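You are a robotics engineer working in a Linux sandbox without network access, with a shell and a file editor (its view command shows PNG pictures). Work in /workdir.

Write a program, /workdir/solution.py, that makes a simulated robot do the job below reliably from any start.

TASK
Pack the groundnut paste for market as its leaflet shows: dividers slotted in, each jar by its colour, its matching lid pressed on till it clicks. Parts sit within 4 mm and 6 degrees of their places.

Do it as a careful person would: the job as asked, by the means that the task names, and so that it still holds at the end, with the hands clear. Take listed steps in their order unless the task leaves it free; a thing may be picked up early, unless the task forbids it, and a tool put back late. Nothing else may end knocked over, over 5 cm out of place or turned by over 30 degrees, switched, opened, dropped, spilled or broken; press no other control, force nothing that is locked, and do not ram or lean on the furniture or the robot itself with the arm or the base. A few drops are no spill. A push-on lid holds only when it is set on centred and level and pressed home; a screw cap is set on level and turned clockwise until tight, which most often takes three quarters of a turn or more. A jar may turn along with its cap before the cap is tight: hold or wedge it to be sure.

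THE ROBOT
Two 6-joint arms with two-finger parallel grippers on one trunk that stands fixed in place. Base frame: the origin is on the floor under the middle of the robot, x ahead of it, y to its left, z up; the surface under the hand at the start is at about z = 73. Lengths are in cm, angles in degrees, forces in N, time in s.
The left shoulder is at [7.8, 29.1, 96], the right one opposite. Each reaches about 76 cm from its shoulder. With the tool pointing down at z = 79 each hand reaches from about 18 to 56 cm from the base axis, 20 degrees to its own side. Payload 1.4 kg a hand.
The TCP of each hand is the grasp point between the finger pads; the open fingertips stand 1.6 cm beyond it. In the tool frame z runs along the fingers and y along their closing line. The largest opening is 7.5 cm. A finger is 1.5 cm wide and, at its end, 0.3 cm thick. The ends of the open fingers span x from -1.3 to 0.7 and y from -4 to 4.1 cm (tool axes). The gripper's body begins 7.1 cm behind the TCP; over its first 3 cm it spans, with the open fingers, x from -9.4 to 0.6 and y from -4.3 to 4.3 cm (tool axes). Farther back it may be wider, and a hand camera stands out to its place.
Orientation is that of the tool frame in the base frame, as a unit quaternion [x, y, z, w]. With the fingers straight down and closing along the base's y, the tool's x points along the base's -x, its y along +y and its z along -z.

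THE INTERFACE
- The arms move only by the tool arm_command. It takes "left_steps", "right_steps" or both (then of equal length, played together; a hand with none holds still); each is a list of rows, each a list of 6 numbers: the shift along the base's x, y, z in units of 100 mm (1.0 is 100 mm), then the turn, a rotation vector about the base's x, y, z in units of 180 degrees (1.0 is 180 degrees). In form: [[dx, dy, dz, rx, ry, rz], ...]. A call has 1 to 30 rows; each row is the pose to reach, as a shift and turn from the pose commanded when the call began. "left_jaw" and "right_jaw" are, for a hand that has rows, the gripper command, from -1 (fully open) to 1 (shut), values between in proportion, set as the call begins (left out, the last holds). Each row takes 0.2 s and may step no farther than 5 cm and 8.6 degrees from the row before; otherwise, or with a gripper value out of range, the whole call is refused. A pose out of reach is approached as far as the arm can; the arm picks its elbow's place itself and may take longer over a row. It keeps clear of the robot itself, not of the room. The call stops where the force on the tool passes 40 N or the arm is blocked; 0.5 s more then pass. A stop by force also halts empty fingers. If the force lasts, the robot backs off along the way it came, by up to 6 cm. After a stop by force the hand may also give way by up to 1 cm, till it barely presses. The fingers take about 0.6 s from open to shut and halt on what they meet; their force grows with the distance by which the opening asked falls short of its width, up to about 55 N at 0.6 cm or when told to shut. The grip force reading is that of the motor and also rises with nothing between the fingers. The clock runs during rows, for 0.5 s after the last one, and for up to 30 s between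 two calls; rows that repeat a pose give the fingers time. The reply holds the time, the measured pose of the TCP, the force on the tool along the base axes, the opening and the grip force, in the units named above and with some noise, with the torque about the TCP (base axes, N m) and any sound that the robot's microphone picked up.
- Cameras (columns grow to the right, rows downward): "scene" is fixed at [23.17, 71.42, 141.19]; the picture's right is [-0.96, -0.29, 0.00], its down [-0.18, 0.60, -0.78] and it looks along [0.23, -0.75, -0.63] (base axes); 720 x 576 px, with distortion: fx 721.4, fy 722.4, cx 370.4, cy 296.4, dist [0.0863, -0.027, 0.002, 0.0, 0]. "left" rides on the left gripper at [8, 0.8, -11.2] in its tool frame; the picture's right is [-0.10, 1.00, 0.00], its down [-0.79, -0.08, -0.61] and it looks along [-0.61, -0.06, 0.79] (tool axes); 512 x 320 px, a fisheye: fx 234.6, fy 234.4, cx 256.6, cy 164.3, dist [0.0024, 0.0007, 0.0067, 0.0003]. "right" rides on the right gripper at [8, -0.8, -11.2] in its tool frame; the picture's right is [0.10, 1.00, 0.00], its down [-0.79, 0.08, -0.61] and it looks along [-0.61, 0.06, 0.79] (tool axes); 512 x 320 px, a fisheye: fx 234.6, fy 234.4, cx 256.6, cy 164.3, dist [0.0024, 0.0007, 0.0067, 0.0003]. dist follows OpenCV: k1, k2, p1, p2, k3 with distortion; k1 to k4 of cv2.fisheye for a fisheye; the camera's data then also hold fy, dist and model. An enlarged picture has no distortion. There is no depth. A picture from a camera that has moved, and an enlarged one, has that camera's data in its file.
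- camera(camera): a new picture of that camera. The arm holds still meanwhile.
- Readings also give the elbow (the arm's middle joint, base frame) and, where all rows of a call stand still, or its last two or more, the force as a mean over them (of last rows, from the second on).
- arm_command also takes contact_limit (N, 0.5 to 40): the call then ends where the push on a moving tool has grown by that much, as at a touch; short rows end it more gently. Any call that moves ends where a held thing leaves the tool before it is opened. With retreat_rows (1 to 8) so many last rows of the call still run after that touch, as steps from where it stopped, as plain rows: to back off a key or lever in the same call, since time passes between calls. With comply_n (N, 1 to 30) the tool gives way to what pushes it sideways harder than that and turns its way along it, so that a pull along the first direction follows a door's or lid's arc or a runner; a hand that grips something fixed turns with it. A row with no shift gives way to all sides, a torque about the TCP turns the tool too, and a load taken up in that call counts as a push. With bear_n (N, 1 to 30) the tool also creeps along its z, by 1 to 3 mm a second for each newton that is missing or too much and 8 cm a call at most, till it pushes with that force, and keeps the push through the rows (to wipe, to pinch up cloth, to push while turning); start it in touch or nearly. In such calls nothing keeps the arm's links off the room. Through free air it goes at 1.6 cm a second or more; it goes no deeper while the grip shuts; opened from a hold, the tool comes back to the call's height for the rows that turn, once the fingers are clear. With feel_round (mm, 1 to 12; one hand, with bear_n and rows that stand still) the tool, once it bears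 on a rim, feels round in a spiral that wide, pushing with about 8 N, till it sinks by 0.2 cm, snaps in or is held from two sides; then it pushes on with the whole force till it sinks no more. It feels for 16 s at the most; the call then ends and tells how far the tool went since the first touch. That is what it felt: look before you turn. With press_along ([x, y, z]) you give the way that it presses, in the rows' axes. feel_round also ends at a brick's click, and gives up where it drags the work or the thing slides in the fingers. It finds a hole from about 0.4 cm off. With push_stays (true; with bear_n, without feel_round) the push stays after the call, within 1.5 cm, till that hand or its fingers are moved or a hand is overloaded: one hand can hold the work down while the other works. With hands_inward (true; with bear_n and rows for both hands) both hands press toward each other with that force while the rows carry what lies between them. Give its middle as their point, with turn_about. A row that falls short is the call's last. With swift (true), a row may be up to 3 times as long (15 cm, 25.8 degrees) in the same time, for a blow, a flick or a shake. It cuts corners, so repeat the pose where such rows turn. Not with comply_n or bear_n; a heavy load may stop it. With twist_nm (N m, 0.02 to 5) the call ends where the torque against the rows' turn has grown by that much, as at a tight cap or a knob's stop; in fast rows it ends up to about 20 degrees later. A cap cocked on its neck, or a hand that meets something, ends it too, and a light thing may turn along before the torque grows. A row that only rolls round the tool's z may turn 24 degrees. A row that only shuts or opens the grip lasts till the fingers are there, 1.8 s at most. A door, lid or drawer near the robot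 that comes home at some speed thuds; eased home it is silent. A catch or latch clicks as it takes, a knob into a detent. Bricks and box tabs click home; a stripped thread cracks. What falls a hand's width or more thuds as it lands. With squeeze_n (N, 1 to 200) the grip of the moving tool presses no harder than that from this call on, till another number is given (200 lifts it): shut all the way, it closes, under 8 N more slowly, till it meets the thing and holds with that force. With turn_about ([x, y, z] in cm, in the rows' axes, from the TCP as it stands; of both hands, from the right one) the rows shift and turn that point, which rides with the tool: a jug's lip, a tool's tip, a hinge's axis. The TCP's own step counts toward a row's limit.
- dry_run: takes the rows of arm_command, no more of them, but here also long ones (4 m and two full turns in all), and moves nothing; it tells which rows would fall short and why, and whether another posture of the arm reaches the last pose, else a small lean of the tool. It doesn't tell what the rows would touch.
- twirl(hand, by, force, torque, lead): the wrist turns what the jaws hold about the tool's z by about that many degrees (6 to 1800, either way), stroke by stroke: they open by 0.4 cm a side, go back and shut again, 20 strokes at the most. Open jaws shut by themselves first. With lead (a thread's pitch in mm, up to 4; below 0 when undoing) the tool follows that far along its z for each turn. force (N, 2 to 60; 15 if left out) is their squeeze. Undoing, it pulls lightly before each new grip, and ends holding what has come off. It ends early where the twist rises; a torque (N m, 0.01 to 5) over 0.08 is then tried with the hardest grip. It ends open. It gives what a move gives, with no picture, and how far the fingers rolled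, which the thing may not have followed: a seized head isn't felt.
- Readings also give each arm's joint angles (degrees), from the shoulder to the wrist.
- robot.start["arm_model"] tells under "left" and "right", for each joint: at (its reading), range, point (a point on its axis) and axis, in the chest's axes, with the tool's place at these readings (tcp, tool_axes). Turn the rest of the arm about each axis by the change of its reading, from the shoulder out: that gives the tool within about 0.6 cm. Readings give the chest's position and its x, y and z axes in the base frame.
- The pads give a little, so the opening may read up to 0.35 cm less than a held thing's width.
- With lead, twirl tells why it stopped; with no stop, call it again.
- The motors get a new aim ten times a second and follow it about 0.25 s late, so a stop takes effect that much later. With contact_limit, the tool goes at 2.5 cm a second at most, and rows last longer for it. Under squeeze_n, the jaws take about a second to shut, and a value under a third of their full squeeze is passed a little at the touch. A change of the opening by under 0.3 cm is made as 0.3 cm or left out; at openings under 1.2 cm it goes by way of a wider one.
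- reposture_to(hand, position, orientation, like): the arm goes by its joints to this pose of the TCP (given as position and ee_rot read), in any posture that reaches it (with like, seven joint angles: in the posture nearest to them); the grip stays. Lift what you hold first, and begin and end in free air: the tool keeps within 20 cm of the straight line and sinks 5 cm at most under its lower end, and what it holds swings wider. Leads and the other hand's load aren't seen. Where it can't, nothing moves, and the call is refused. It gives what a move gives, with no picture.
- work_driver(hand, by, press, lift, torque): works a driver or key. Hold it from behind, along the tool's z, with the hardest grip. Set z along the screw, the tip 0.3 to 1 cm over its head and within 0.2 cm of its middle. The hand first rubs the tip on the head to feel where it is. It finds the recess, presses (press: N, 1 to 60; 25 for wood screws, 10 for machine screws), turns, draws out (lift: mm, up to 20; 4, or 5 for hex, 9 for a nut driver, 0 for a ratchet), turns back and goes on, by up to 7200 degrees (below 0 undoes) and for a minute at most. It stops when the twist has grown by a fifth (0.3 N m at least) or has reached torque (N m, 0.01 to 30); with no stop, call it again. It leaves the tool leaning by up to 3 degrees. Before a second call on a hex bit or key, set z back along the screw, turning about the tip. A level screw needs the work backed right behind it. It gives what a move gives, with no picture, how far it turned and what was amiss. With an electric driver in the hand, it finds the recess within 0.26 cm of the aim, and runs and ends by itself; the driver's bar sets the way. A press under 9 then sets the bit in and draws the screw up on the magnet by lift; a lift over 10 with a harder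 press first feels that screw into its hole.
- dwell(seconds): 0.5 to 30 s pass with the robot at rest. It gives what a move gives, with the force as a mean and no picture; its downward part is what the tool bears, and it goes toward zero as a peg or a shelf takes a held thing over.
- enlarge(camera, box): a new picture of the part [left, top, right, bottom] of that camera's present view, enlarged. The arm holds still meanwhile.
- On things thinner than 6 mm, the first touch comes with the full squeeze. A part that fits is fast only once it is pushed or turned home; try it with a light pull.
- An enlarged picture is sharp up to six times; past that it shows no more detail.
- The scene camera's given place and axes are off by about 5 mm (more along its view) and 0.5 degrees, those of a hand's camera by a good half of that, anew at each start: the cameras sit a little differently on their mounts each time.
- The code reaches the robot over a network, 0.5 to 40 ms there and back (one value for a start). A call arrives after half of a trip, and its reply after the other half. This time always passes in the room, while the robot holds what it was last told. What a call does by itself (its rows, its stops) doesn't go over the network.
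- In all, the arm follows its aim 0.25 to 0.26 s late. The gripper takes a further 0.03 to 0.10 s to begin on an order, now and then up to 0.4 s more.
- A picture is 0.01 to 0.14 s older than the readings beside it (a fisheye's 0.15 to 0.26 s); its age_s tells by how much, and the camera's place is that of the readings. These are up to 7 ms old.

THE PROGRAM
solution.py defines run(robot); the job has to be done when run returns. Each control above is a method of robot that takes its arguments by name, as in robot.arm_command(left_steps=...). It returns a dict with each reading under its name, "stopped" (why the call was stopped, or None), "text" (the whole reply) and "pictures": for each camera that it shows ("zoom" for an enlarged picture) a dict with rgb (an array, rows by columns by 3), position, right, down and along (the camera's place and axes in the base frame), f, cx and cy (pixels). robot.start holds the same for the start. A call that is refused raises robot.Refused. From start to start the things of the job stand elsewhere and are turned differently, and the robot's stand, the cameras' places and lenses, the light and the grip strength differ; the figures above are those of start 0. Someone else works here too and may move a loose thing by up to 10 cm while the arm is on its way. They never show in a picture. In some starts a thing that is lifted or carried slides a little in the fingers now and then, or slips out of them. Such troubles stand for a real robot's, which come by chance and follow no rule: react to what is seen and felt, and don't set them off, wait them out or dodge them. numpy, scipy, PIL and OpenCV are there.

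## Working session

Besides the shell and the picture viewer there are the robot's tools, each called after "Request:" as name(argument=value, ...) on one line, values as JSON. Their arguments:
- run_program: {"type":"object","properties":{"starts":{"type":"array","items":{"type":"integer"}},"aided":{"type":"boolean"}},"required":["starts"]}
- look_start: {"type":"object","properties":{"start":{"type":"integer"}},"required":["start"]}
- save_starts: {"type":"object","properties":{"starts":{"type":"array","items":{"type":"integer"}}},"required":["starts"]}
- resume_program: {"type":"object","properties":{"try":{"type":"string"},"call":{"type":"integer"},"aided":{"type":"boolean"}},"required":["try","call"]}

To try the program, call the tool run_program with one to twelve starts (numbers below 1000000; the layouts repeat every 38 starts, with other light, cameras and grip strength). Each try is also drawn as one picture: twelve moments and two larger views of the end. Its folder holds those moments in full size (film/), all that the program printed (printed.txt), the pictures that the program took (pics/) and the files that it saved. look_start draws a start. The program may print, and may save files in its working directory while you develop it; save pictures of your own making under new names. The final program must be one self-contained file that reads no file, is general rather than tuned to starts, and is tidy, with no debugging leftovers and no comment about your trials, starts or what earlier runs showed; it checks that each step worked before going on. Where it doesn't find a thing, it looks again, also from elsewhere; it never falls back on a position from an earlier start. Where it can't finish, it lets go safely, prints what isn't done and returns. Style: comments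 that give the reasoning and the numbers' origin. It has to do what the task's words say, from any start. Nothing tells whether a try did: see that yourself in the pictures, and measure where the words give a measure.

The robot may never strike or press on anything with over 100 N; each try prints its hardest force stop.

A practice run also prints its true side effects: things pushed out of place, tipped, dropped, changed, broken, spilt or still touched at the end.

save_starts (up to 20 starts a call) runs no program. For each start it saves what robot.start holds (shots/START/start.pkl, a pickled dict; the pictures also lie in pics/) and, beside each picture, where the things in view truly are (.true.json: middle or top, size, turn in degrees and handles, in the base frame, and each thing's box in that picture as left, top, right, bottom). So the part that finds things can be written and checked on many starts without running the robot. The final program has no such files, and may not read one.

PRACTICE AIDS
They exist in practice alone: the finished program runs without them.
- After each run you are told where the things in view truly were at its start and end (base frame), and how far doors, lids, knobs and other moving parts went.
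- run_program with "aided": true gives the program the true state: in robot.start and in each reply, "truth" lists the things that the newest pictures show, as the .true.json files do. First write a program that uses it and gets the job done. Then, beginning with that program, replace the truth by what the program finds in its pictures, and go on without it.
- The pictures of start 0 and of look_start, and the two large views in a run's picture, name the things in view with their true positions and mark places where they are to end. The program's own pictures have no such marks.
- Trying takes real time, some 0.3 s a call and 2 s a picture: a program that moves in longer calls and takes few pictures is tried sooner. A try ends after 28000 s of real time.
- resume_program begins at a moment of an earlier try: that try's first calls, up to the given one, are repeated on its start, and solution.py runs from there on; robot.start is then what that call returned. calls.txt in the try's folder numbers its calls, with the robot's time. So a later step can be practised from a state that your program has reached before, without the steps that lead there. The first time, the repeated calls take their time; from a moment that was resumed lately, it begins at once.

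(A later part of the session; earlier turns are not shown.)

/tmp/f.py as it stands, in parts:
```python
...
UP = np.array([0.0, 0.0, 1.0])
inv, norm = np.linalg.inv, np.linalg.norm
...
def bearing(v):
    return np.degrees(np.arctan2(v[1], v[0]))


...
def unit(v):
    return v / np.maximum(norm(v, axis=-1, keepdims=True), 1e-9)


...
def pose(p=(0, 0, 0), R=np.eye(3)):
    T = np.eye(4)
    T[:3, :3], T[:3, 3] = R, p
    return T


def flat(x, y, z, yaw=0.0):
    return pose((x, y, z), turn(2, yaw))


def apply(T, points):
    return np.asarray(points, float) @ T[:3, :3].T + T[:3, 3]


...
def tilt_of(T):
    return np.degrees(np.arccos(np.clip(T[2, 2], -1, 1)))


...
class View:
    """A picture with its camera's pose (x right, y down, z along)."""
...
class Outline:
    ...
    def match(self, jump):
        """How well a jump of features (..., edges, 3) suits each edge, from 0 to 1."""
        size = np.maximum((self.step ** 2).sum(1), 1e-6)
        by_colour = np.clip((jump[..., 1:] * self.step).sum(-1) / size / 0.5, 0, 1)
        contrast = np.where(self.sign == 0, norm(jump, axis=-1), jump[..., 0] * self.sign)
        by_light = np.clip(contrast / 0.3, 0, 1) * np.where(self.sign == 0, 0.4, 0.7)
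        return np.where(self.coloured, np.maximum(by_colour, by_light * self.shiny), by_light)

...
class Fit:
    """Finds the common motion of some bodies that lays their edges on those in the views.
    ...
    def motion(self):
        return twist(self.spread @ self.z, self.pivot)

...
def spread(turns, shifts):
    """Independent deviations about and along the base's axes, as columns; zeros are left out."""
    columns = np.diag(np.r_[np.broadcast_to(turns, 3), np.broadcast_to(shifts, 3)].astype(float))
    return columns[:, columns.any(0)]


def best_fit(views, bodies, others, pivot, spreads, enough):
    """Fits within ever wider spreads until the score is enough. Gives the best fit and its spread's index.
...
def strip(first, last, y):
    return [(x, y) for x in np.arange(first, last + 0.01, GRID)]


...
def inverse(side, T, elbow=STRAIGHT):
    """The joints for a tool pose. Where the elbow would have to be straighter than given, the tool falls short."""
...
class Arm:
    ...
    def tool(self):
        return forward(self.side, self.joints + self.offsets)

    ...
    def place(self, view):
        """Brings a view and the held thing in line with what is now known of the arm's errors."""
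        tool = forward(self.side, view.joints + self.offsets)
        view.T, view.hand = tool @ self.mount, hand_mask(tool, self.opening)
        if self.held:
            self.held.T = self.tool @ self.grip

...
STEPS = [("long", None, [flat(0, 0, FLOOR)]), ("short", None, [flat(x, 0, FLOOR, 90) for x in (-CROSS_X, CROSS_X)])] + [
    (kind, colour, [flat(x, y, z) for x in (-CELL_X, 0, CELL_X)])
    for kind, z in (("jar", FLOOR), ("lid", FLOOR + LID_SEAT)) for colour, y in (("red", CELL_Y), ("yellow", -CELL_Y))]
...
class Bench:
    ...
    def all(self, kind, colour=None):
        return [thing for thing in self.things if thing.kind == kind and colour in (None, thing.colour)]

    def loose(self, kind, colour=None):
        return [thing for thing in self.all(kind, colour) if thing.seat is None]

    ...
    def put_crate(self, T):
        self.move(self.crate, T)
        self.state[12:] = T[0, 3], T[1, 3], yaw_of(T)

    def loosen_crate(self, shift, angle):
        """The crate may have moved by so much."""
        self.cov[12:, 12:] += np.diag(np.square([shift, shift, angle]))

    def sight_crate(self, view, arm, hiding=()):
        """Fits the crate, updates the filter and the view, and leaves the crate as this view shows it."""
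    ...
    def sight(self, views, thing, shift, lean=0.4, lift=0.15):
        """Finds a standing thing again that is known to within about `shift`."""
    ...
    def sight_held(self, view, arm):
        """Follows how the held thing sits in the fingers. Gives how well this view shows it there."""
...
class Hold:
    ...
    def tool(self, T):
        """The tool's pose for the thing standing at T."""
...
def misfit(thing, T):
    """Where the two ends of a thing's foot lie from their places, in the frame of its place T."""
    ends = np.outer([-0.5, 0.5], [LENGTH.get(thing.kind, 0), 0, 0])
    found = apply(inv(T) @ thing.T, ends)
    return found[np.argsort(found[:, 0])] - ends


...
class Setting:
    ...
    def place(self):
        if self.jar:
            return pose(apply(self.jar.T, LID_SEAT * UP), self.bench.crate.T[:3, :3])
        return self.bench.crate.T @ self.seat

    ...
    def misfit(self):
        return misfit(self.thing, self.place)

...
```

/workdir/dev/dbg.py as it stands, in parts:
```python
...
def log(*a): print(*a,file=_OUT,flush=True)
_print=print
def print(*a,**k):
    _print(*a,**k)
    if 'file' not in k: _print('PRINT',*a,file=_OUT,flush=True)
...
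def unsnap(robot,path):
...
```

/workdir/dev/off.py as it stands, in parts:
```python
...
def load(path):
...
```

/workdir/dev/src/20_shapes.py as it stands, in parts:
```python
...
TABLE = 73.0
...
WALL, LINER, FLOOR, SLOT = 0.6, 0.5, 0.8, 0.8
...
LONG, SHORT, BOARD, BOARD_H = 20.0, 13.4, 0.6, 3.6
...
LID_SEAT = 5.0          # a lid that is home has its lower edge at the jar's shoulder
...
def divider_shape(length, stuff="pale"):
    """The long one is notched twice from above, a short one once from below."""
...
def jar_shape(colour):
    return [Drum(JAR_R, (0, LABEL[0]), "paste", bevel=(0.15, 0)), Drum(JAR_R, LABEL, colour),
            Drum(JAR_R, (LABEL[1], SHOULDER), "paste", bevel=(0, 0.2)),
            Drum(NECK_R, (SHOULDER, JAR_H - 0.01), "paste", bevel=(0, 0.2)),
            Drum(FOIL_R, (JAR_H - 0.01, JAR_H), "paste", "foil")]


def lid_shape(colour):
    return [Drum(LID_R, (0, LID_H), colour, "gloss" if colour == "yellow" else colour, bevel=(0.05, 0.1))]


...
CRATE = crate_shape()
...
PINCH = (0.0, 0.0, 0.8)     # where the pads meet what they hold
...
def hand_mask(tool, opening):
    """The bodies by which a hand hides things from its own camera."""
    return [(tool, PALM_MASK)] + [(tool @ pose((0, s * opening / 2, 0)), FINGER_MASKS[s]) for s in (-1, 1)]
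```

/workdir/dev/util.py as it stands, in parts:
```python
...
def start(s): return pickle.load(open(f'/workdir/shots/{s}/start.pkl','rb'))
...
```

View /workdir/dev/v.png

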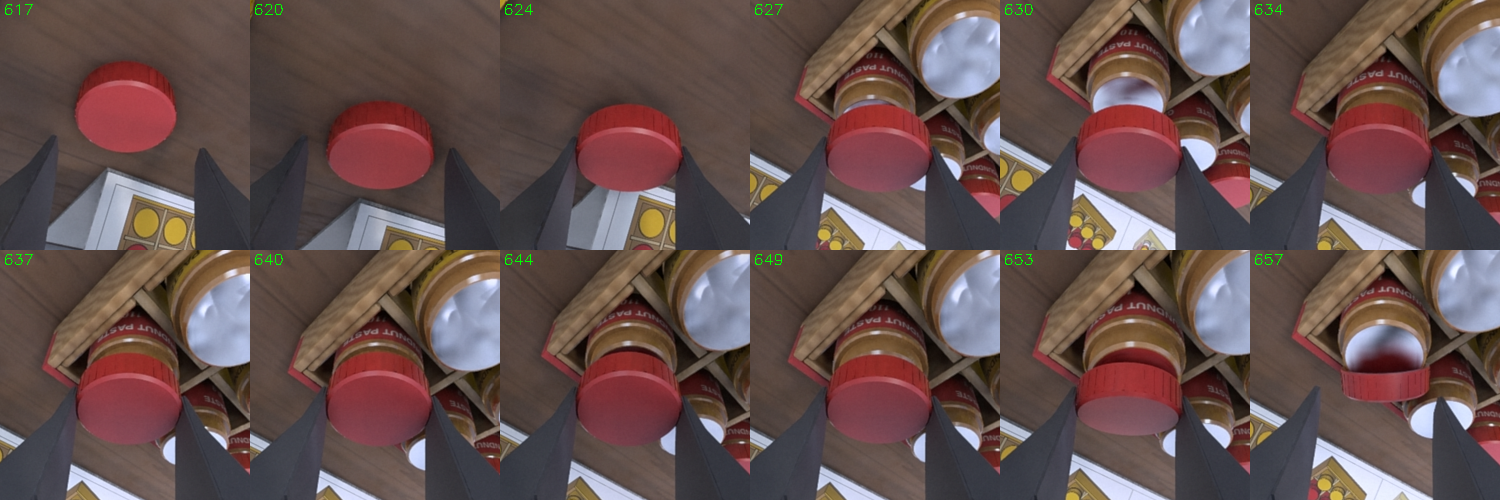

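```bash
cd /workdir/dev; cat > t_lid.py <<'E'
import glob,json
from PIL import Image
exec(''.join(open(f).read() for f in sorted(glob.glob('src/*.py'))))
def note(*a):pass
np.set_printoptions(precision=2,suppress=True,linewidth=200)
D='/workdir/runs/066_start348/pics/'
def V(n,k='zoom'):
    pic=json.load(open(D+f'{n}_{k}.json'));pic['rgb']=np.array(Image.open(D+f'{n}_{k}.png').convert('RGB'));return View(pic)
j=json.load(open(glob.glob(D+'000_right.json')[0])) if glob.glob(D+'000_right.json') else None
Rm=np.array([[.10,1,0],[-.79,.08,-.61],[-.61,.06,.79]]).T;mount=pose((8,-.8,-11.2),Rotation.from_matrix(Rm).as_matrix())
C=flat(41.1,12.3,TABLE,-89)
frame=lambda C:[(C,CRATE),(C@STEPS[0][2][0],divider_shape(LONG))]+[(C@s,divider_shape(SHORT)) for s in STEPS[1][2]]
J=[(44.2,5.6,'red'),(44.6,18.6,'red'),(44.8,12.5,'red'),(37.9,18.9,'yellow'),(38.2,5.4,'yellow'),(38.1,12.1,'yellow')]
M=np.eye(4);G=None;I=[]
for n in (627,630,634,637,640,644,649,653):
    v=V(n);v.T=M@v.T;tool=v.T@inv(mount);v.hand=hand_mask(tool,5.35)
    jars=[(flat(x,y,TABLE+FLOOR),jar_shape(c)) for x,y,c in J]
    if G is None: G=inv(tool)@flat(*(apply(tool,PINCH)-UP*1.2))
    for sp in ([spread(2,1.),spread(3,1.5)] if n==627 else [spread(.5,.2),spread(1,.4)],[spread(.3,.1)]):
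        f,_=best_fit([v],frame(C),jars+[(tool@G,lid_shape('red'))],C[:3,3],sp,.75)
        v.T=inv(f.motion)@v.T;M=inv(f.motion)@M;tool=v.T@inv(mount);v.hand=hand_mask(tool,5.35)
    L=tool@G
    g=max((Fit([v],[(L,lid_shape('red'))],frame(C)+jars,L[:3,3]+UP,spread([5,5,0],.6),s) for s in range(4)),key=lambda f:f.score)
    L=g.motion@L;G=inv(tool)@L
    h=unit(v.T[:3,2]*[1,1,0]);d=L[:3,3]-(44.2,5.6,TABLE+FLOOR+LID_SEAT)
    print(n,f'crate {f.score:.2f} lid {g.score:.2f} ahead {d@h:.2f} side {d@np.cross(UP,h):.2f} up {d[2]:.2f} tipped ahead {np.degrees(L[:3,2]@h):.1f}','grip',G[:3,3],round(bearing(G[[2,0],2]*-1),1))
E
python3 t_lid.py
```

```text
627 crate 0.73 lid 0.80 ahead -0.79 side 0.03 up 3.63 tipped ahead 1.4 grip [0.22 0.03 2.05] 17.0
630 crate 0.73 lid 0.78 ahead 0.18 side -0.19 up 4.33 tipped ahead -0.2 grip [0.22 0.03 2.04] 17.1
634 crate 0.74 lid 0.75 ahead 0.07 side -0.43 up 1.27 tipped ahead -3.1 grip [0.16 0.02 2.05] 13.4
637 crate 0.74 lid 0.76 ahead -0.05 side -0.46 up 1.24 tipped ahead -0.2 grip [0.13 0.01 2.08] 12.2
640 crate 0.74 lid 0.80 ahead -0.25 side -0.16 up 1.16 tipped ahead -1.7 grip [0.14 0.04 2.01] 9.5
644 crate 0.74 lid 0.69 ahead 0.32 side -0.30 up 2.08 tipped ahead -1.9 grip [0.14 0.03 2.02] 9.5
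649 crate 0.70 lid 0.73 ahead 0.65 side -0.40 up 1.04 tipped ahead 3.5 grip [0.12 0.04 2.1 ] 15.0
653 crate 0.65 lid 0.34 ahead 0.19 side -0.62 up 0.60 tipped ahead -8.4 grip [ 1.08 -0.33  1.97] 6.7
```

Request:
run_program(starts=[348], aided=true)

```text
start 348: the program ran to its end; ended at 2183 s after 1117 calls; force stops 0; side effects: none; picture: runs/067_start348/film.png
truly, at the start (base frame, cm): market crate middle [39.7, 12.0, 75.3], turned -87.0 degrees; long divider middle [26.0, 10.4, 75.6], turned -80.0 degrees; short divider middle [17.7, 9.0, 75.6], turned -80.0 degrees; short divider middle [21.8, 9.7, 75.6], turned -80.0 degrees; smooth paste jar middle [55.0, 14.1, 76.1], turned 172.0 degrees; smooth paste jar middle [40.6, 35.7, 76.1], turned -85.0 degrees; smooth paste jar middle [26.2, 25.5, 76.1], turned -31.0 degrees; crunchy paste jar middle [54.4, 24.5, 76.1], turned 58.0 degrees; crunchy paste jar middle [40.6, 27.8, 76.1], turned -83.0 degrees; crunchy paste jar middle [26.7, 34.5, 76.1], turned -77.0 degrees; jar lid middle [52.2, -14.8, 73.8], turned -61.0 degrees; jar lid middle [36.3, -3.9, 73.8], turned -91.0 degrees; jar lid middle [32.0, -14.1, 73.8], turned 92.0 degrees; jar lid middle [55.5, -4.7, 73.8], turned -154.0 degrees; jar lid middle [40.1, -11.4, 73.8], turned -6.0 degrees; jar lid middle [26.1, -5.9, 73.8], turned -85.0 degrees
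truly, at the end (base frame, cm): market crate middle [43.3, 11.3, 75.3], turned -91.0 degrees; long divider middle [43.3, 11.3, 75.6], turned -91.0 degrees; short divider middle [43.2, 8.1, 75.6], turned 179.0 degrees; short divider middle [43.3, 14.7, 75.6], turned -1.0 degrees; smooth paste jar middle [40.0, 4.7, 76.9], turned 151.0 degrees; smooth paste jar middle [40.1, 18.0, 76.9], turned -125.0 degrees; smooth paste jar middle [39.9, 11.4, 76.9], turned -34.0 degrees; crunchy paste jar middle [46.6, 11.3, 76.9], turned 13.0 degrees; crunchy paste jar middle [46.7, 4.7, 76.9], turned -99.0 degrees; crunchy paste jar middle [46.8, 17.9, 76.9], turned 139.0 degrees; jar lid middle [40.0, 4.7, 79.6], turned -93.0 degrees; jar lid middle [39.9, 11.4, 79.6], turned -72.0 degrees; jar lid middle [40.1, 18.0, 79.6], turned 141.0 degrees; jar lid middle [46.7, 4.7, 79.6], turned -140.0 degrees; jar lid middle [46.7, 11.3, 79.7], turned 39.0 degrees; jar lid middle [46.8, 17.9, 79.6], turned -23.0 degrees
Trouble: the crate has moved by 3 cm and 1 degrees.
Trouble: the left arm was stopped: out of reach.
The crate is packed.
```

```bash
cd /workdir/dev; cat > t_hv.py <<'E'
import glob,re,sys,numpy as np
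np.set_printoptions(precision=2,suppress=True,linewidth=200)
R=[]
for f in sorted(sum((glob.glob(f'/workdir/runs/{b}_*/log.txt') for b in sys.argv[1:]),[])):
    cur=None
    for l in open(f):
        if l.startswith('PLAN'): cur=dict(f=f.split('/')[-2],plan=l.strip(),m=[],s=[]) if re.match(r'PLAN \w+ lid',l) else None; R+=[cur] if cur else []
        elif cur and 'held' in l: sc=float(l.split('score')[1].split()[0])
        elif cur and 'misfit' in l:
            v=[float(x) for x in l.split('[')[1].split(']')[0].split()];cur['m'].append(v[:3]+[float(l.split(']')[1].split()[0]),sc])
        elif cur and l.startswith('  lid ['): cur['lid']=[float(x) for x in l.replace('[',' ').replace(']',' ').split()[1:]]
R=[r for r in R if len(r['m'])>=4];print(len(R))
q=[0,1,5,25,50,75,95,99,100]
for i in range(3):
    M=np.array([r['m'][i] for r in R]);print(i,'z',np.percentile(M[:,2],q),'off',np.percentile(np.hypot(M[:,0],M[:,1]),q[4:]))
M=np.array([r['m'][-1] for r in R]);print('last z',np.percentile(M[:,2],q),'off',np.percentile(np.hypot(M[:,0],M[:,1]),q[4:]),'\n tilt',np.percentile(M[:,3],q[4:]),'score',np.percentile(M[:,4],q))
print('looks',np.bincount([len(r['m']) for r in R]))
for r in R:
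    if len(r['m'])>6 or r['m'][-1][4]<0.5 or r['m'][2][2]<1.45: print(r['f'],r['plan'].split(']')[-1][:14],' '.join(f'({m[0]:.1f} {m[1]:.1f} {m[2]:.1f} t{m[3]:.0f} s{m[4]*100:.0f})' for m in r['m'][1:9]))
E
python3 t_hv.py 058 059 062 067
```

```text
215
0 z [3.59 3.81 4.46 5.32 6.61 6.83 7.16 7.53 7.9 ] off [0.36 0.52 0.79 0.94 1.04]
1 z [3.32 3.38 3.58 3.93 4.1  4.29 4.57 4.78 5.17] off [0.21 0.3  0.45 0.58 0.63]
2 z [1.34 1.52 1.69 1.94 2.1  2.31 2.63 2.82 2.91] off [0.15 0.24 0.4  0.56 1.24]
last z [-1.08  0.01  0.08  0.19  0.3   0.4   0.57  0.69  0.7 ] off [0.17 0.26 0.39 0.5  8.2 ] 
 tilt [ 0.5   1.    3.83  7.87 13.7 ] score [0.16 0.44 0.58 0.71 0.77 0.82 0.87 0.9  0.92]
looks [  0   0   0   0 156  21   4   0   0  21   8   2   0   0   0   2   0   0   0   0   0   0   0   0   0   0   0   0   0   0   0   0   0   0   0   0   0   0   0   0   0   0   0   0   0   0   0   0   0
   0   0   0   0   0   0   0   0   0   0   0   0   0   0   0   0   0   0   0   0   0   0   1]
058_start241  left 26 0.0 - (0.1 0.3 4.8 t1 s77) (-0.1 -0.2 1.4 t0 s76) (0.1 0.6 1.1 t1 s70) (0.1 0.5 1.1 t1 s75) (0.3 -0.0 4.7 t1 s77) (0.4 0.1 4.3 t0 s71) (-0.2 -0.3 1.5 t0 s76) (-0.1 -0.3 0.3 t0 s75)
058_start243  right 19 0.0  (-0.1 0.2 4.1 t0 s84) (-0.0 0.1 2.1 t0 s67) (-0.0 -0.2 1.2 t1 s70) (-0.6 -0.6 1.2 t2 s56) (-0.3 -0.2 5.1 t1 s79) (-0.1 -0.1 4.1 t0 s84) (0.3 0.2 1.9 t1 s86) (0.3 0.0 0.6 t1 s82)
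058_start246  left 19 0.0 - (-0.1 -0.6 3.4 t1 s80) (0.1 0.3 2.8 t1 s69) (0.1 0.1 2.0 t0 s76) (0.1 0.4 1.3 t1 s66) (0.2 0.5 1.4 t4 s63) (0.3 0.5 5.9 t4 s76) (0.3 0.1 4.2 t0 s74) (-0.0 -0.1 2.4 t0 s67)
058_start252  left 37 0.0 - (-0.2 0.0 4.0 t0 s69) (-0.1 -0.0 2.6 t0 s60) (-0.4 -0.1 0.8 t4 s62) (-0.4 -0.1 1.1 t1 s54) (-0.8 -0.0 6.8 t2 s66) (-0.1 -0.1 4.1 t0 s71) (0.2 -0.0 2.2 t0 s55) (-0.2 -0.1 0.9 t1 s67)
058_start253  right 41 0.0  (-0.1 0.2 4.5 t0 s73) (-0.1 0.0 2.0 t0 s66) (0.2 -0.1 0.3 t2 s49)
058_start254  left 41 0.0 - (-0.0 0.1 3.9 t0 s61) (-0.0 0.0 2.3 t0 s60) (0.1 -0.1 0.2 t0 s44)
058_start254  right 45 0.0  (-0.1 0.2 4.7 t0 s60) (0.1 -0.1 1.7 t1 s58) (-0.3 0.1 1.2 t1 s59) (-0.3 0.2 1.2 t0 s56) (0.0 -0.1 3.7 t2 s57) (-0.1 0.2 4.6 t1 s62) (-0.2 0.1 2.3 t0 s89) (0.2 -0.3 1.6 t0 s88)
058_start254  right 32 0.0  (0.0 -0.2 3.7 t2 s55) (0.0 0.0 2.2 t0 s49) (0.2 -0.1 0.3 t0 s47)
058_start254  right 26 0.0  (0.4 -0.4 3.9 t3 s59) (-0.1 -0.0 2.1 t0 s45) (-0.2 0.0 1.4 t0 s59) (-0.7 0.5 1.2 t2 s59) (0.4 -0.3 4.3 t5 s64) (-0.2 0.1 4.8 t0 s45) (0.1 -0.2 2.1 t0 s42) (0.3 -0.2 0.3 t0 s70)
058_start259  right 32 0.0  (-0.0 -0.5 3.4 t2 s70) (0.1 0.1 1.9 t3 s68) (-0.1 0.3 1.0 t0 s58) (0.2 0.0 1.1 t10 s61) (-0.2 0.4 3.9 t2 s70) (-0.3 0.4 5.2 t1 s72) (0.2 -0.5 1.7 t1 s56) (0.1 -0.2 0.5 t1 s58)
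058_start259  right 26 0.0  (0.4 -0.3 3.7 t2 s68) (-0.0 -0.1 1.9 t1 s65) (0.2 -0.1 0.8 t0 s75) (-0.2 0.3 1.1 t0 s72) (-0.1 -0.4 4.6 t1 s78) (-0.1 -0.2 4.3 t0 s77) (0.4 -0.3 1.9 t0 s71) (0.4 -0.3 0.3 t0 s70)
058_start261  left 32 0.0 - (0.1 0.1 4.1 t1 s61) (-0.0 -0.1 2.0 t0 s70) (0.1 0.1 0.9 t2 s64) (-0.1 -0.1 0.9 t6 s66) (0.3 0.5 4.8 t2 s60) (-0.0 0.1 4.3 t0 s60) (0.0 -0.1 2.3 t0 s59) (-0.2 -0.3 0.5 t0 s58)
058_start261  right 26 0.0  (-0.1 0.1 4.3 t0 s88) (-0.0 -0.2 1.6 t0 s89) (-0.1 0.2 0.9 t1 s89) (0.1 0.7 1.4 t4 s73) (0.1 -0.7 4.1 t1 s92) (-0.0 -0.3 4.2 t0 s89) (0.0 -0.2 2.5 t0 s87) (0.1 -0.3 0.3 t0 s78)
058_start264  right 12 0.0  (0.3 0.1 4.1 t0 s91) (-0.1 -0.2 1.8 t0 s85) (-0.1 0.1 1.0 t0 s88) (0.0 0.1 0.7 t5 s81) (-0.1 -0.3 4.5 t1 s89) (-0.4 0.6 5.0 t1 s92) (0.3 -0.6 1.7 t1 s84) (-0.0 0.0 2.4 t0 s90)
059_start270  right 19 0.0  (0.4 -0.1 3.6 t1 s85) (0.1 0.0 2.2 t0 s72) (-0.5 0.5 1.1 t1 s74) (-0.5 0.7 1.1 t1 s75) (-0.1 -0.1 5.0 t1 s84) (0.0 0.1 3.9 t0 s85) (-0.1 0.1 2.5 t0 s74) (0.1 -0.2 0.4 t0 s81)
059_start275  left 19 0.0 - (-0.0 -0.1 4.0 t0 s91) (-0.0 -0.0 2.1 t0 s80) (-0.1 0.7 1.1 t2 s64) (0.4 1.0 1.1 t0 s83) (0.5 0.5 5.6 t1 s90) (0.1 -0.2 3.7 t1 s89) (-0.1 0.2 2.1 t0 s70) (-0.0 0.1 2.6 t1 s75)
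059_start275  right 19 0.0  (0.0 -0.2 3.8 t0 s84) (0.2 0.1 2.3 t0 s72) (-0.2 0.0 1.2 t2 s76) (-0.6 0.4 1.1 t1 s60) (0.2 -0.1 4.5 t1 s87) (0.0 -0.0 4.7 t0 s84) (0.2 -0.3 1.4 t0 s80) (0.1 -0.1 0.1 t2 s69)
059_start275  right 12 0.0  (0.4 -0.2 3.9 t0 s89) (-0.2 0.1 2.5 t1 s76) (-0.3 0.2 1.2 t1 s67) (-0.2 0.2 1.0 t0 s79) (-0.1 0.1 4.6 t1 s90) (-0.2 0.1 4.7 t1 s88) (0.4 -0.8 1.6 t1 s79) (0.1 -0.5 2.0 t0 s84)
059_start281  right 32 0.0  (-0.1 -0.1 4.1 t1 s66) (0.0 0.0 1.8 t1 s60) (-0.5 -0.9 1.2 t1 s60) (-0.4 -0.9 1.1 t1 s58) (-0.3 0.3 4.0 t2 s61) (-0.4 -0.0 4.2 t0 s60) (0.1 0.1 2.4 t0 s64) (-0.2 0.0 0.3 t0 s60)
059_start281  right 41 0.0  (-0.3 -0.0 4.5 t0 s68) (-0.1 0.0 1.7 t1 s59) (-0.3 -0.6 1.2 t2 s57) (-0.2 -0.5 1.3 t8 s32) (-0.3 -0.4 3.5 t8 s77) (-0.2 -0.4 4.5 t0 s84) (0.2 0.4 1.6 t1 s71) (-0.1 0.1 0.4 t1 s16)
059_start281  right 41 0.0  (-0.3 -0.2 4.8 t0 s61) (-0.0 -0.0 2.1 t0 s64) (-0.5 -0.9 1.1 t1 s55) (-0.0 -0.1 1.0 t6 s61) (0.2 0.1 3.5 t4 s80) (-0.2 -0.4 4.6 t1 s87) (0.3 0.3 1.6 t1 s77) (-0.0 -0.1 0.5 t0 s41)
059_start281  left 26 0.0 - (-0.1 0.1 4.2 t0 s75) (0.1 -0.2 2.1 t0 s65) (-0.6 -0.0 1.1 t1 s70) (-0.6 -0.1 1.2 t4 s58) (-0.1 -0.1 4.8 t1 s55) (-0.4 0.0 4.7 t0 s52) (0.3 -0.1 2.1 t0 s63) (0.2 -0.1 0.1 t0 s80)
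059_start290  right 49 0.0  (-0.3 0.1 4.0 t0 s58) (-0.2 -0.2 2.5 t1 s91) (-0.2 -0.4 1.2 t1 s91) (-0.2 -0.4 1.2 t0 s91) (0.2 0.1 3.6 t2 s57) (-0.1 -0.2 4.2 t0 s83) (-0.0 0.1 2.7 t0 s79) (-0.0 0.2 0.4 t1 s44)
059_start291  left 26 0.0 - (0.4 -0.2 4.0 t4 s74) (-0.1 0.3 2.6 t2 s70) (-0.2 0.3 2.1 t4 s72) (-0.0 0.1 2.5 t1 s78) (0.1 0.2 1.0 t0 s78) (-0.4 0.6 1.2 t3 s71) (0.4 -0.7 4.0 t2 s79) (0.1 -0.1 4.3 t3 s80)
059_start297  left 19 0.0 - (0.3 -0.2 4.3 t0 s91) (-0.0 -0.1 2.0 t0 s91) (0.5 0.6 1.1 t1 s71) (0.4 0.9 1.2 t1 s70) (0.2 -0.3 3.8 t2 s89) (0.1 -0.0 4.3 t0 s91) (-0.1 -0.3 2.0 t0 s93) (-0.2 -0.1 0.2 t0 s89)
059_start299  right 45 0.0  (0.1 0.2 4.6 t1 s65) (-0.0 0.2 2.1 t0 s66) (0.1 0.1 0.2 t0 s46)
062_start311  right 26 0.0  (0.2 -0.1 3.8 t1 s78) (0.0 0.0 1.7 t1 s79) (-0.3 0.4 1.1 t2 s70) (-0.5 0.8 0.9 t1 s57) (-0.7 1.1 7.4 t1 s79) (0.0 -0.1 3.9 t1 s76) (-0.1 -0.0 2.4 t1 s68) (-0.1 0.0 0.3 t2 s70)
062_start313  left 19 0.0 - (0.2 0.0 4.2 t0 s91) (-0.1 -0.4 1.6 t1 s87) (-0.0 -0.1 2.1 t0 s81) (0.2 0.3 1.1 t1 s71) (0.4 0.9 0.9 t1 s62) (0.1 0.5 5.3 t4 s84) (0.1 -0.0 4.2 t0 s92) (-0.1 -0.1 2.2 t0 s77)
062_start313  right 26 0.0  (0.1 -0.2 4.0 t1 s74) (-0.1 0.2 2.2 t1 s62) (-0.3 0.2 0.9 t2 s79) (-0.2 0.3 1.1 t4 s55) (-0.4 0.3 5.0 t1 s72) (-0.1 -0.1 4.5 t0 s73) (0.1 0.1 2.3 t1 s62) (0.1 -0.1 0.3 t1 s64)
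062_start313  right 32 0.0  (0.2 0.1 4.2 t1 s66) (0.0 -0.1 2.2 t1 s64) (-0.5 0.6 1.1 t2 s66) (-0.3 0.2 1.1 t7 s49) (-0.0 0.1 3.9 t3 s63) (-0.1 -0.0 4.5 t0 s73) (0.1 -0.2 2.2 t0 s67) (0.1 -0.1 0.5 t1 s64)
062_start313  right 19 0.0  (0.1 0.1 4.2 t0 s72) (0.1 -0.1 2.0 t0 s75) (-0.3 0.2 1.1 t1 s58) (-0.6 0.6 1.1 t1 s76) (-0.1 0.2 5.4 t1 s71) (0.2 -0.2 4.0 t1 s71) (0.1 -0.1 2.3 t0 s67) (-0.3 0.1 1.1 t1 s76)
062_start317  right 32 0.0  (0.2 -0.3 3.8 t3 s63) (0.1 -0.0 2.0 t0 s52) (-0.3 0.8 1.2 t3 s53) (-0.1 0.5 1.0 t1 s57) (0.0 0.2 4.9 t1 s62) (0.2 -0.1 4.0 t1 s60) (0.1 -0.0 2.9 t1 s66) (0.0 0.0 0.1 t3 s59)
062_start317  left 19 0.0 - (0.1 -0.1 4.0 t0 s78) (0.2 0.2 2.4 t1 s64) (0.2 0.7 1.1 t0 s79) (0.1 0.5 1.1 t1 s63) (0.2 0.4 5.1 t1 s79) (0.0 -0.3 4.0 t0 s73) (0.1 0.2 2.7 t1 s67) (0.0 -0.0 2.0 t0 s72)
062_start319  left 32 0.0 - (0.1 0.3 4.0 t1 s62) (-0.1 -0.2 2.1 t0 s58) (-0.8 0.1 1.1 t1 s77) (-0.6 0.1 1.0 t2 s55) (-0.8 -0.1 6.3 t8 s59) (-0.0 -0.2 4.1 t0 s53) (-0.1 0.2 2.4 t0 s56) (-0.2 -0.1 0.3 t4 s72)
062_start330  right 45 0.0  (0.1 0.1 4.6 t0 s71) (-0.0 -0.5 1.3 t1 s70) (-0.0 0.2 2.5 t0 s68) (-0.2 0.6 1.2 t2 s58) (-0.2 0.4 1.3 t6 s52) (-0.0 -0.7 3.1 t4 s86) (-0.1 -0.0 3.8 t1 s88) (-0.1 -0.1 2.3 t0 s83)
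062_start330  left 37 0.0 - (-0.1 -0.0 4.8 t7 s55) (-0.8 -0.9 2.3 t1 s70) (-0.8 -0.9 1.6 t1 s74) (-0.3 -0.5 2.3 t2 s56) (-1.2 -0.9 1.5 t4 s76) (-1.3 -1.1 1.1 t4 s69) (-1.5 -1.2 1.0 t8 s69) (-4.6 -4.7 2.4 t2 s76)
062_start340  left 19 0.0 - (0.1 -0.2 4.1 t0 s89) (-0.2 -0.0 2.3 t0 s75) (0.4 0.7 1.1 t2 s68) (0.4 0.7 1.1 t1 s71) (0.4 0.5 5.0 t1 s85) (0.1 0.0 4.5 t0 s87) (-0.2 -0.3 2.0 t0 s86) (-0.1 -0.1 0.4 t1 s83)
067_start348  right 19 0.0  (0.4 -0.1 3.5 t1 s78) (-0.2 0.4 2.7 t1 s69) (-0.2 0.1 2.4 t1 s66) (-0.3 0.4 1.1 t1 s65) (-0.2 0.4 1.1 t5 s59) (-0.0 0.6 4.8 t1 s76) (-0.2 0.2 4.8 t1 s72) (0.2 -0.1 1.6 t0 s80)
```

```bash
cd /workdir/dev; python3 - <<'E'
import sys;sys.argv=['x','058','059','062','067']
src=open('t_hv.py').read().split('q=[0')[0];exec(src)
ok=0
for r in R:
    m=r['m']
    if m[-2][2]<1.36 and m[-1][2]<0.75 and len(m)>4: ok+=1;print(r['f'],r['plan'].split(']')[-1][:14],' '.join(f'({m[0]:.1f} {m[1]:.1f} {m[2]:.1f} t{m[3]:.0f} s{m[4]*100:.0f})' for m in m[-3:]),r.get('lid'))
print(ok)
L=np.array([r['lid']+r['m'][-1] for r in R if 'lid' in r])
print('after release z',np.percentile(L[:,2],[0,50,95,99,100]),'tilt',np.percentile(L[:,3],[50,95,99,100]))
print(L[np.argsort(-L[:,7])[:6]]);print(L[np.argsort(-np.hypot(L[:,4],L[:,5]))[:5]])
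# how the first landing relates to the hover before it
A=np.array([(np.hypot(*m[i-1][:2]),m[i-1][2],m[i][2]<0.7) for m in (r['m'] for r in R) for i in [next(i for i in range(3,len(m)) if m[i][2]<1.45 )] ])
for lo,hi in((0,.1),(.1,.2),(.2,.3),(.3,1)): k=(A[:,0]>=lo)&(A[:,0]<hi);print('hover off',lo,hi,k.sum(),A[k,2].mean().round(2))
for lo,hi in((1,1.8),(1.8,2.1),(2.1,2.4),(2.4,4)): k=(A[:,1]>=lo)&(A[:,1]<hi);print('hover z',lo,hi,k.sum(),A[k,2].mean().round(2))
E
```

```text
215
058_start241  left 12 0.0 - (0.0 -0.0 2.2 t0 s82) (0.2 0.3 1.0 t0 s82) (0.2 -0.1 0.1 t1 s82) [0.13, -0.2, -0.02, 0.5766588218276884]
058_start243  right 41 0.0  (-0.0 -0.1 1.8 t1 s65) (-0.3 -0.2 1.2 t1 s61) (0.0 -0.1 -0.2 t14 s67) [-0.08, -0.07, -0.49, 11.482124672938816]
058_start264  left 26 0.0 - (-0.1 -0.1 1.8 t0 s83) (0.0 0.1 0.8 t0 s84) (0.2 0.2 0.6 t1 s82) None
059_start269  left 12 0.0 - (0.0 0.2 2.5 t0 s75) (0.2 0.4 1.2 t1 s68) (0.1 -0.0 0.0 t1 s72) [0.05, -0.05, 0.02, 0.9107989297579852]
059_start274  right 26 0.0  (0.2 -0.1 2.0 t0 s72) (-0.1 0.1 0.8 t0 s77) (-0.2 0.2 0.3 t1 s75) [-0.09, 0.05, 0.17, 1.0214787430001055]
059_start275  right 32 0.0  (0.1 0.1 2.3 t0 s66) (-0.1 -0.2 0.7 t0 s66) (-0.1 -0.1 0.6 t0 s64) [-0.25, -0.02, 0.15, 0.8316546109837154]
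059_start299  left 32 0.0 - (0.2 -0.1 1.7 t2 s62) (0.5 0.5 1.0 t1 s71) (0.0 0.2 0.3 t2 s69) [-0.15, -0.01, 0.17, 1.3030999976392665]
059_start299  left 26 0.0 - (0.1 0.2 2.5 t1 s63) (0.2 0.3 1.3 t3 s78) (-0.1 -0.3 0.5 t8 s69) [-0.17, -0.37, 0.34, 3.1514874308217395]
062_start311  right 26 0.0  (-0.1 -0.3 1.9 t0 s76) (-0.1 0.4 1.2 t2 s72) (-0.0 -0.1 0.2 t0 s75) [0.05, -0.1, 0.06, 0.8499906759191082]
062_start313  right 19 0.0  (-0.1 0.1 2.0 t0 s61) (-0.6 0.7 1.2 t2 s54) (-0.2 0.3 0.3 t0 s65) [-0.1, 0.18, 0.19, 0.3575990467198548]
062_start313  right 12 0.0  (0.1 -0.1 2.0 t0 s76) (-0.1 0.1 0.9 t4 s73) (0.0 0.1 0.6 t12 s60) None
062_start319  right 26 0.0  (-0.1 -0.2 2.2 t1 s60) (-0.3 -0.4 0.9 t2 s74) (-0.1 -0.2 0.7 t1 s74) [0.09, -0.01, 0.17, 0.8405249566651041]
062_start322  left 19 0.0 - (-0.1 -0.1 1.9 t0 s89) (0.2 0.4 1.1 t1 s66) (-0.1 -0.0 0.4 t1 s78) [-0.27, -0.27, 0.24, 0.345560396500553]
062_start330  left 37 0.0 - (-5.8 -6.1 0.1 t0 s85) (-6.0 -6.3 -0.0 t0 s85) (-5.8 -5.8 -1.1 t8 s89) None
062_start337  left 26 0.0 - (0.0 0.2 2.2 t0 s59) (0.5 0.5 1.1 t2 s70) (0.1 0.2 0.1 t2 s72) [0.03, 0.13, 0.15, 0.9236959454578978]
15
after release z [-0.49  0.15  0.25  0.34  0.44] tilt [ 0.67  1.64  3.14 11.48]
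[[-0.08 -0.07 -0.49 11.48  0.03 -0.13 -0.16 13.7   0.67]
 [-0.17 -0.37  0.34  3.15 -0.11 -0.29  0.49  7.9   0.69]
 [-0.16  0.25  0.07  2.48 -0.14  0.32  0.45  6.4   0.67]
 [-0.22  0.17  0.25  3.   -0.33 -0.05  0.32  6.    0.84]
 [-0.07  0.16  0.44  6.23 -0.14  0.06  0.48  5.7   0.75]
 [ 0.17 -0.63  0.26  2.06  0.19 -0.67  0.38  4.1   0.66]]
[[ 0.17 -0.63  0.26  2.06  0.19 -0.67  0.38  4.1   0.66]
 [-0.03 -0.56  0.25  0.49 -0.08 -0.5   0.35  1.1   0.9 ]
 [ 0.65 -0.46  0.2   0.78  0.38 -0.29  0.3   0.3   0.7 ]
 [ 0.46 -0.15  0.17  0.67  0.46  0.06  0.19  0.2   0.74]
 [ 0.19 -0.55  0.22  0.27  0.22 -0.39  0.35  1.1   0.78]]
hover off 0 0.1 65 0.77
hover off 0.1 0.2 80 0.84
hover off 0.2 0.3 61 0.7
hover off 0.3 1 8 0.75
hover z 1 1.8 25 0.56
hover z 1.8 2.1 82 0.8
hover z 2.1 2.4 79 0.85
hover z 2.4 4 29 0.66
```

```bash
cd /workdir/runs; python3 - <<'E'
import glob,re,os
n=0;ev=[]
for d in sorted(glob.glob('0[3-6][0-9]_start*')):
    if not os.path.exists(d+'/log.txt'): continue
    L=open(d+'/log.txt').read().split('\n')
    if not any(l.startswith('map') for l in L): continue
    n+=1;plan=''
    end='ok' if any('is packed' in l for l in L) else 'FAIL'
    for i,l in enumerate(L):
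        if l.startswith('PLAN'): plan=' '.join(l.split()[1:3])
        if l.startswith('TROUBLE') and 'left the tool' in l:
            ev.append(f"{d[:3]}/{d[9:]} {plan} {[x for x in re.findall(chr(39)+'([a-z_]+)'+chr(39),l)][0]} {end}")
print(n,'runs',len(ev),'drops');print('; '.join(ev))
E
```

```text
142 runs 20 drops
033/25 red jar travel FAIL; 038/6 red jar travel ok; 039/20 red jar travel FAIL; 046/21 yellow jar take ok; 047/20 yellow jar take ok; 049/107 fix [55.82 recover ok; 049/91 yellow jar travel FAIL; 049/91 stand up travel FAIL; 050/5 yellow jar grip FAIL; 051/132 yellow jar travel ok; 051/138 yellow jar travel FAIL; 051/147 red jar take ok; 055/154 red jar travel FAIL; 055/154 stand up set_right FAIL; 055/154 stand up travel FAIL; 055/154 stand up set_right FAIL; 055/170 yellow jar _l ok; 055/178 short divider travel FAIL; 058/259 yellow jar travel ok; 062/328 red jar take FAIL
```

```bash
cd /workdir/dev; cat > t_rp.py <<'E'
import glob,json,pickle,os,sys
from PIL import Image
os.makedirs('/tmp/rp',exist_ok=True)
src=''.join(open(f).read() for f in sorted(glob.glob('src/*.py')))+open('dbg.py').read()
os.chdir('/tmp/rp');exec(src)
log=lambda *a:_print(*a)
D='/workdir/runs/066_start348/pics/'
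st=pickle.load(open(glob.glob('/workdir/shots/*/start.pkl')[0],'rb'))
class R: start=st;n=0;truth=None
S=sorted(glob.glob('/workdir/runs/067_start348/s*.pkl'),key=lambda f:int(f.split('/s')[-1][:-4]))
S=[f for f in S if sum(t[0]=='capped' for t in pickle.load(open(f,'rb'))['things'])==1][0]
b=unsnap(R(),S);arm=b.arms[1]
b.put_crate(flat(41.1,12.3,TABLE,-89));b.loosen_crate(.5,1)
def V(n):
    pic=json.load(open(D+f'{n}_zoom.json'));pic['rgb']=np.array(Image.open(D+f'{n}_zoom.png').convert('RGB'));v=View(pic)
    arm.joints=v.joints=inverse(arm.side,v.T@inv(arm.given_mount));arm.place(v);return v
lid=b.loose('lid','red')[0];jar=min(b.all('jar'),key=lambda j:norm(j.T[:2,3]-(44.2,5.6)))
arm.opening=7.5;lid.T=flat(55.5,-4.7,TABLE)
b.sight([V(617)],lid,1.);b.sight([V(620)],lid,.2)
found=inv(arm.tool)@lid.T;up,ac=unit(found[:3,2]*[1,0,1]),np.array([0,1.,0])
arm.held=lid;arm.grip=pose(found[:3,3]*[1,0,1],np.c_[np.cross(ac,up),ac,up]);arm.opening=5.35
b.sight_held(V(624),arm)
for n in (627,630,634,637,640,644,649,653):
    v=V(n);b.sight_crate(v,arm);b.sight_held(v,arm)
    P=pose(apply(jar.T,LID_SEAT*UP),b.crate.T[:3,:3])
    if n<631: b.sight([v],jar,.08,lean=0,lift=0)
    _print(n,misfit(lid,P)[0],round(tilt_of(lid.T),1),'crate',b.crate.T[:3,3],'q',arm.joints)
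E
python3 t_rp.py 2>&1 | cut -c1-150
```

```text
    [1] red lid score 0.83 n 16 z 1.0 [ 0.03  0.    0.   -0.66 -0.59 -0.15]
Traceback (most recent call last):
  File "/workdir/dev/t_rp.py", line 19, in <module>
    b.sight([V(617)],lid,1.);b.sight([V(620)],lid,.2)
    ~~~~~~~^^^^^^^^^^^^^^^^^
  File "<string>", line 1183, in sight
Lost: the red lid is not where it was
```

```bash
cd /workdir/dev; sed -i "s/lid=b.loose('lid','red')\[0\];/lid=min(b.loose('lid','red'),key=lambda l:norm(l.T[:2,3]-(55.5,-4.7)));/" t_rp.py; sed -i "s/^arm.opening=7.5;/_print([(str(t),t.T[:2,3].round()) for t in b.all('lid')]);arm.opening=7.5;/" t_rp.py; python3 t_rp.py 2>&1 | cut -c1-190
```

```text
[('red lid', array([ 39., -12.])), ('red lid', array([55., -5.])), ('yellow lid', array([35., -4.])), ('yellow lid', array([ 31., -15.])), ('yellow lid', array([ 51., -15.]))]
    [1] red lid score 0.89 n 59 z 1.0 [-0.02 -0.07  0.   -0.65 -0.58 -0.16]
    [2] red lid score 0.84 n 54 z 0.3 [-0.03 -0.05  0.    0.03 -0.03 -0.03]
    [3] held red lid score 0.90 n 45 z 1.9 [ 0.   -0.64  0.   -0.13  0.01 -0.06]
    [4] crate0 score 0.72 n 392 z 1.3 [-0.2   0.2   0.58 -0.49 -0.31  0.02]
    [5] held red lid score 0.79 n 46 z 0.5 [ 0.   -0.42  0.   -0.02  0.01  0.02]
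    [6] red jar score 0.34 n 53 z 1.7 [ 0.    0.    0.   -0.08  0.11  0.  ]
627 [ 0.49 -1.19  3.63] 2.4 crate [40.64 11.98 73.03] q [42.96 53.23 56.16 51.87  2.88  2.22]
    [7] crate0 score 0.72 n 401 z 1.2 [-0.22  0.29  0.08 -0.06 -0.04 -0.16]
    [8] held red lid score 0.78 n 46 z 0.3 [ 0.   -0.06  0.   -0.02 -0.01  0.02]
    [9] red jar score 0.35 n 65 z 0.2 [ 0.    0.    0.   -0.01  0.02  0.  ]
630 [ 0.06 -0.27  4.31] 0.6 crate [40.65 11.98 72.9 ] q [42.77 53.76 54.21 51.65  3.    2.49]
    [10] crate0 score 0.73 n 361 z 0.9 [-0.17  0.14 -0.08 -0.12  0.03 -0.08]
    [11] held red lid score 0.74 n 42 z 0.9 [ 0.   -4.12  0.    0.02 -0.01  0.04]
634 [ 0.29 -0.15  1.21] 2.8 crate [40.59 12.04 72.95] q [42.62 55.3  58.2  46.87  3.08  2.55]
    [12] crate0 score 0.74 n 382 z 1.0 [-0.11  0.17  0.17 -0.13  0.08  0.03]
    [13] held red lid score 0.75 n 42 z 0.6 [ 0.   -0.58  0.    0.01 -0.   -0.  ]
637 [ 0.42 -0.24  1.2 ] 0.6 crate [40.55 12.1  73.03] q [42.73 61.45 46.02 56.97  2.85  2.27]
    [14] crate0 score 0.73 n 411 z 0.7 [-0.07  0.15 -0.01  0.09 -0.03  0.05]
    [15] held red lid score 0.79 n 46 z 0.7 [ 0.   -3.11  0.    0.07  0.02 -0.05]
640 [ 0.36 -0.57  1.11] 1.4 crate [40.71 12.04 73.04] q [42.85 62.96 43.33 59.23  2.78  2.27]
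    [16] crate0 score 0.73 n 405 z 1.0 [-0.05  0.13 -0.01  0.17  0.05  0.02]
    [17] held red lid score 0.66 n 41 z 0.2 [ 0.   -0.07  0.    0.01 -0.    0.  ]
644 [ 0.05 -0.06  2.04] 1.5 crate [40.81 12.12 73.01] q [42.65 66.94 33.46 65.13  3.    2.48]
    [18] crate0 score 0.70 n 345 z 1.3 [-0.17  0.09  0.14  0.05  0.19 -0.06]
    [19] held red lid score 0.69 n 42 z 1.1 [ 0.    5.31  0.   -0.18  0.    0.12]
649 [-0.13  0.25  0.98] 3.9 crate [40.78 12.26 72.95] q [42.7  69.32 31.11 65.15  3.07  2.4 ]
    [20] crate0 score 0.65 n 277 z 1.1 [-0.   -0.31 -0.09 -0.09 -0.07 -0.09]
    [21] held red lid score 0.36 n 21 z 1.5 [ 0.   -3.55  0.    0.34  0.02  0.53]
653 [-0.5   0.47  0.09] 4.7 crate [40.67 12.08 72.94] q [42.83 59.27 51.84 49.46  2.86  2.19]
```

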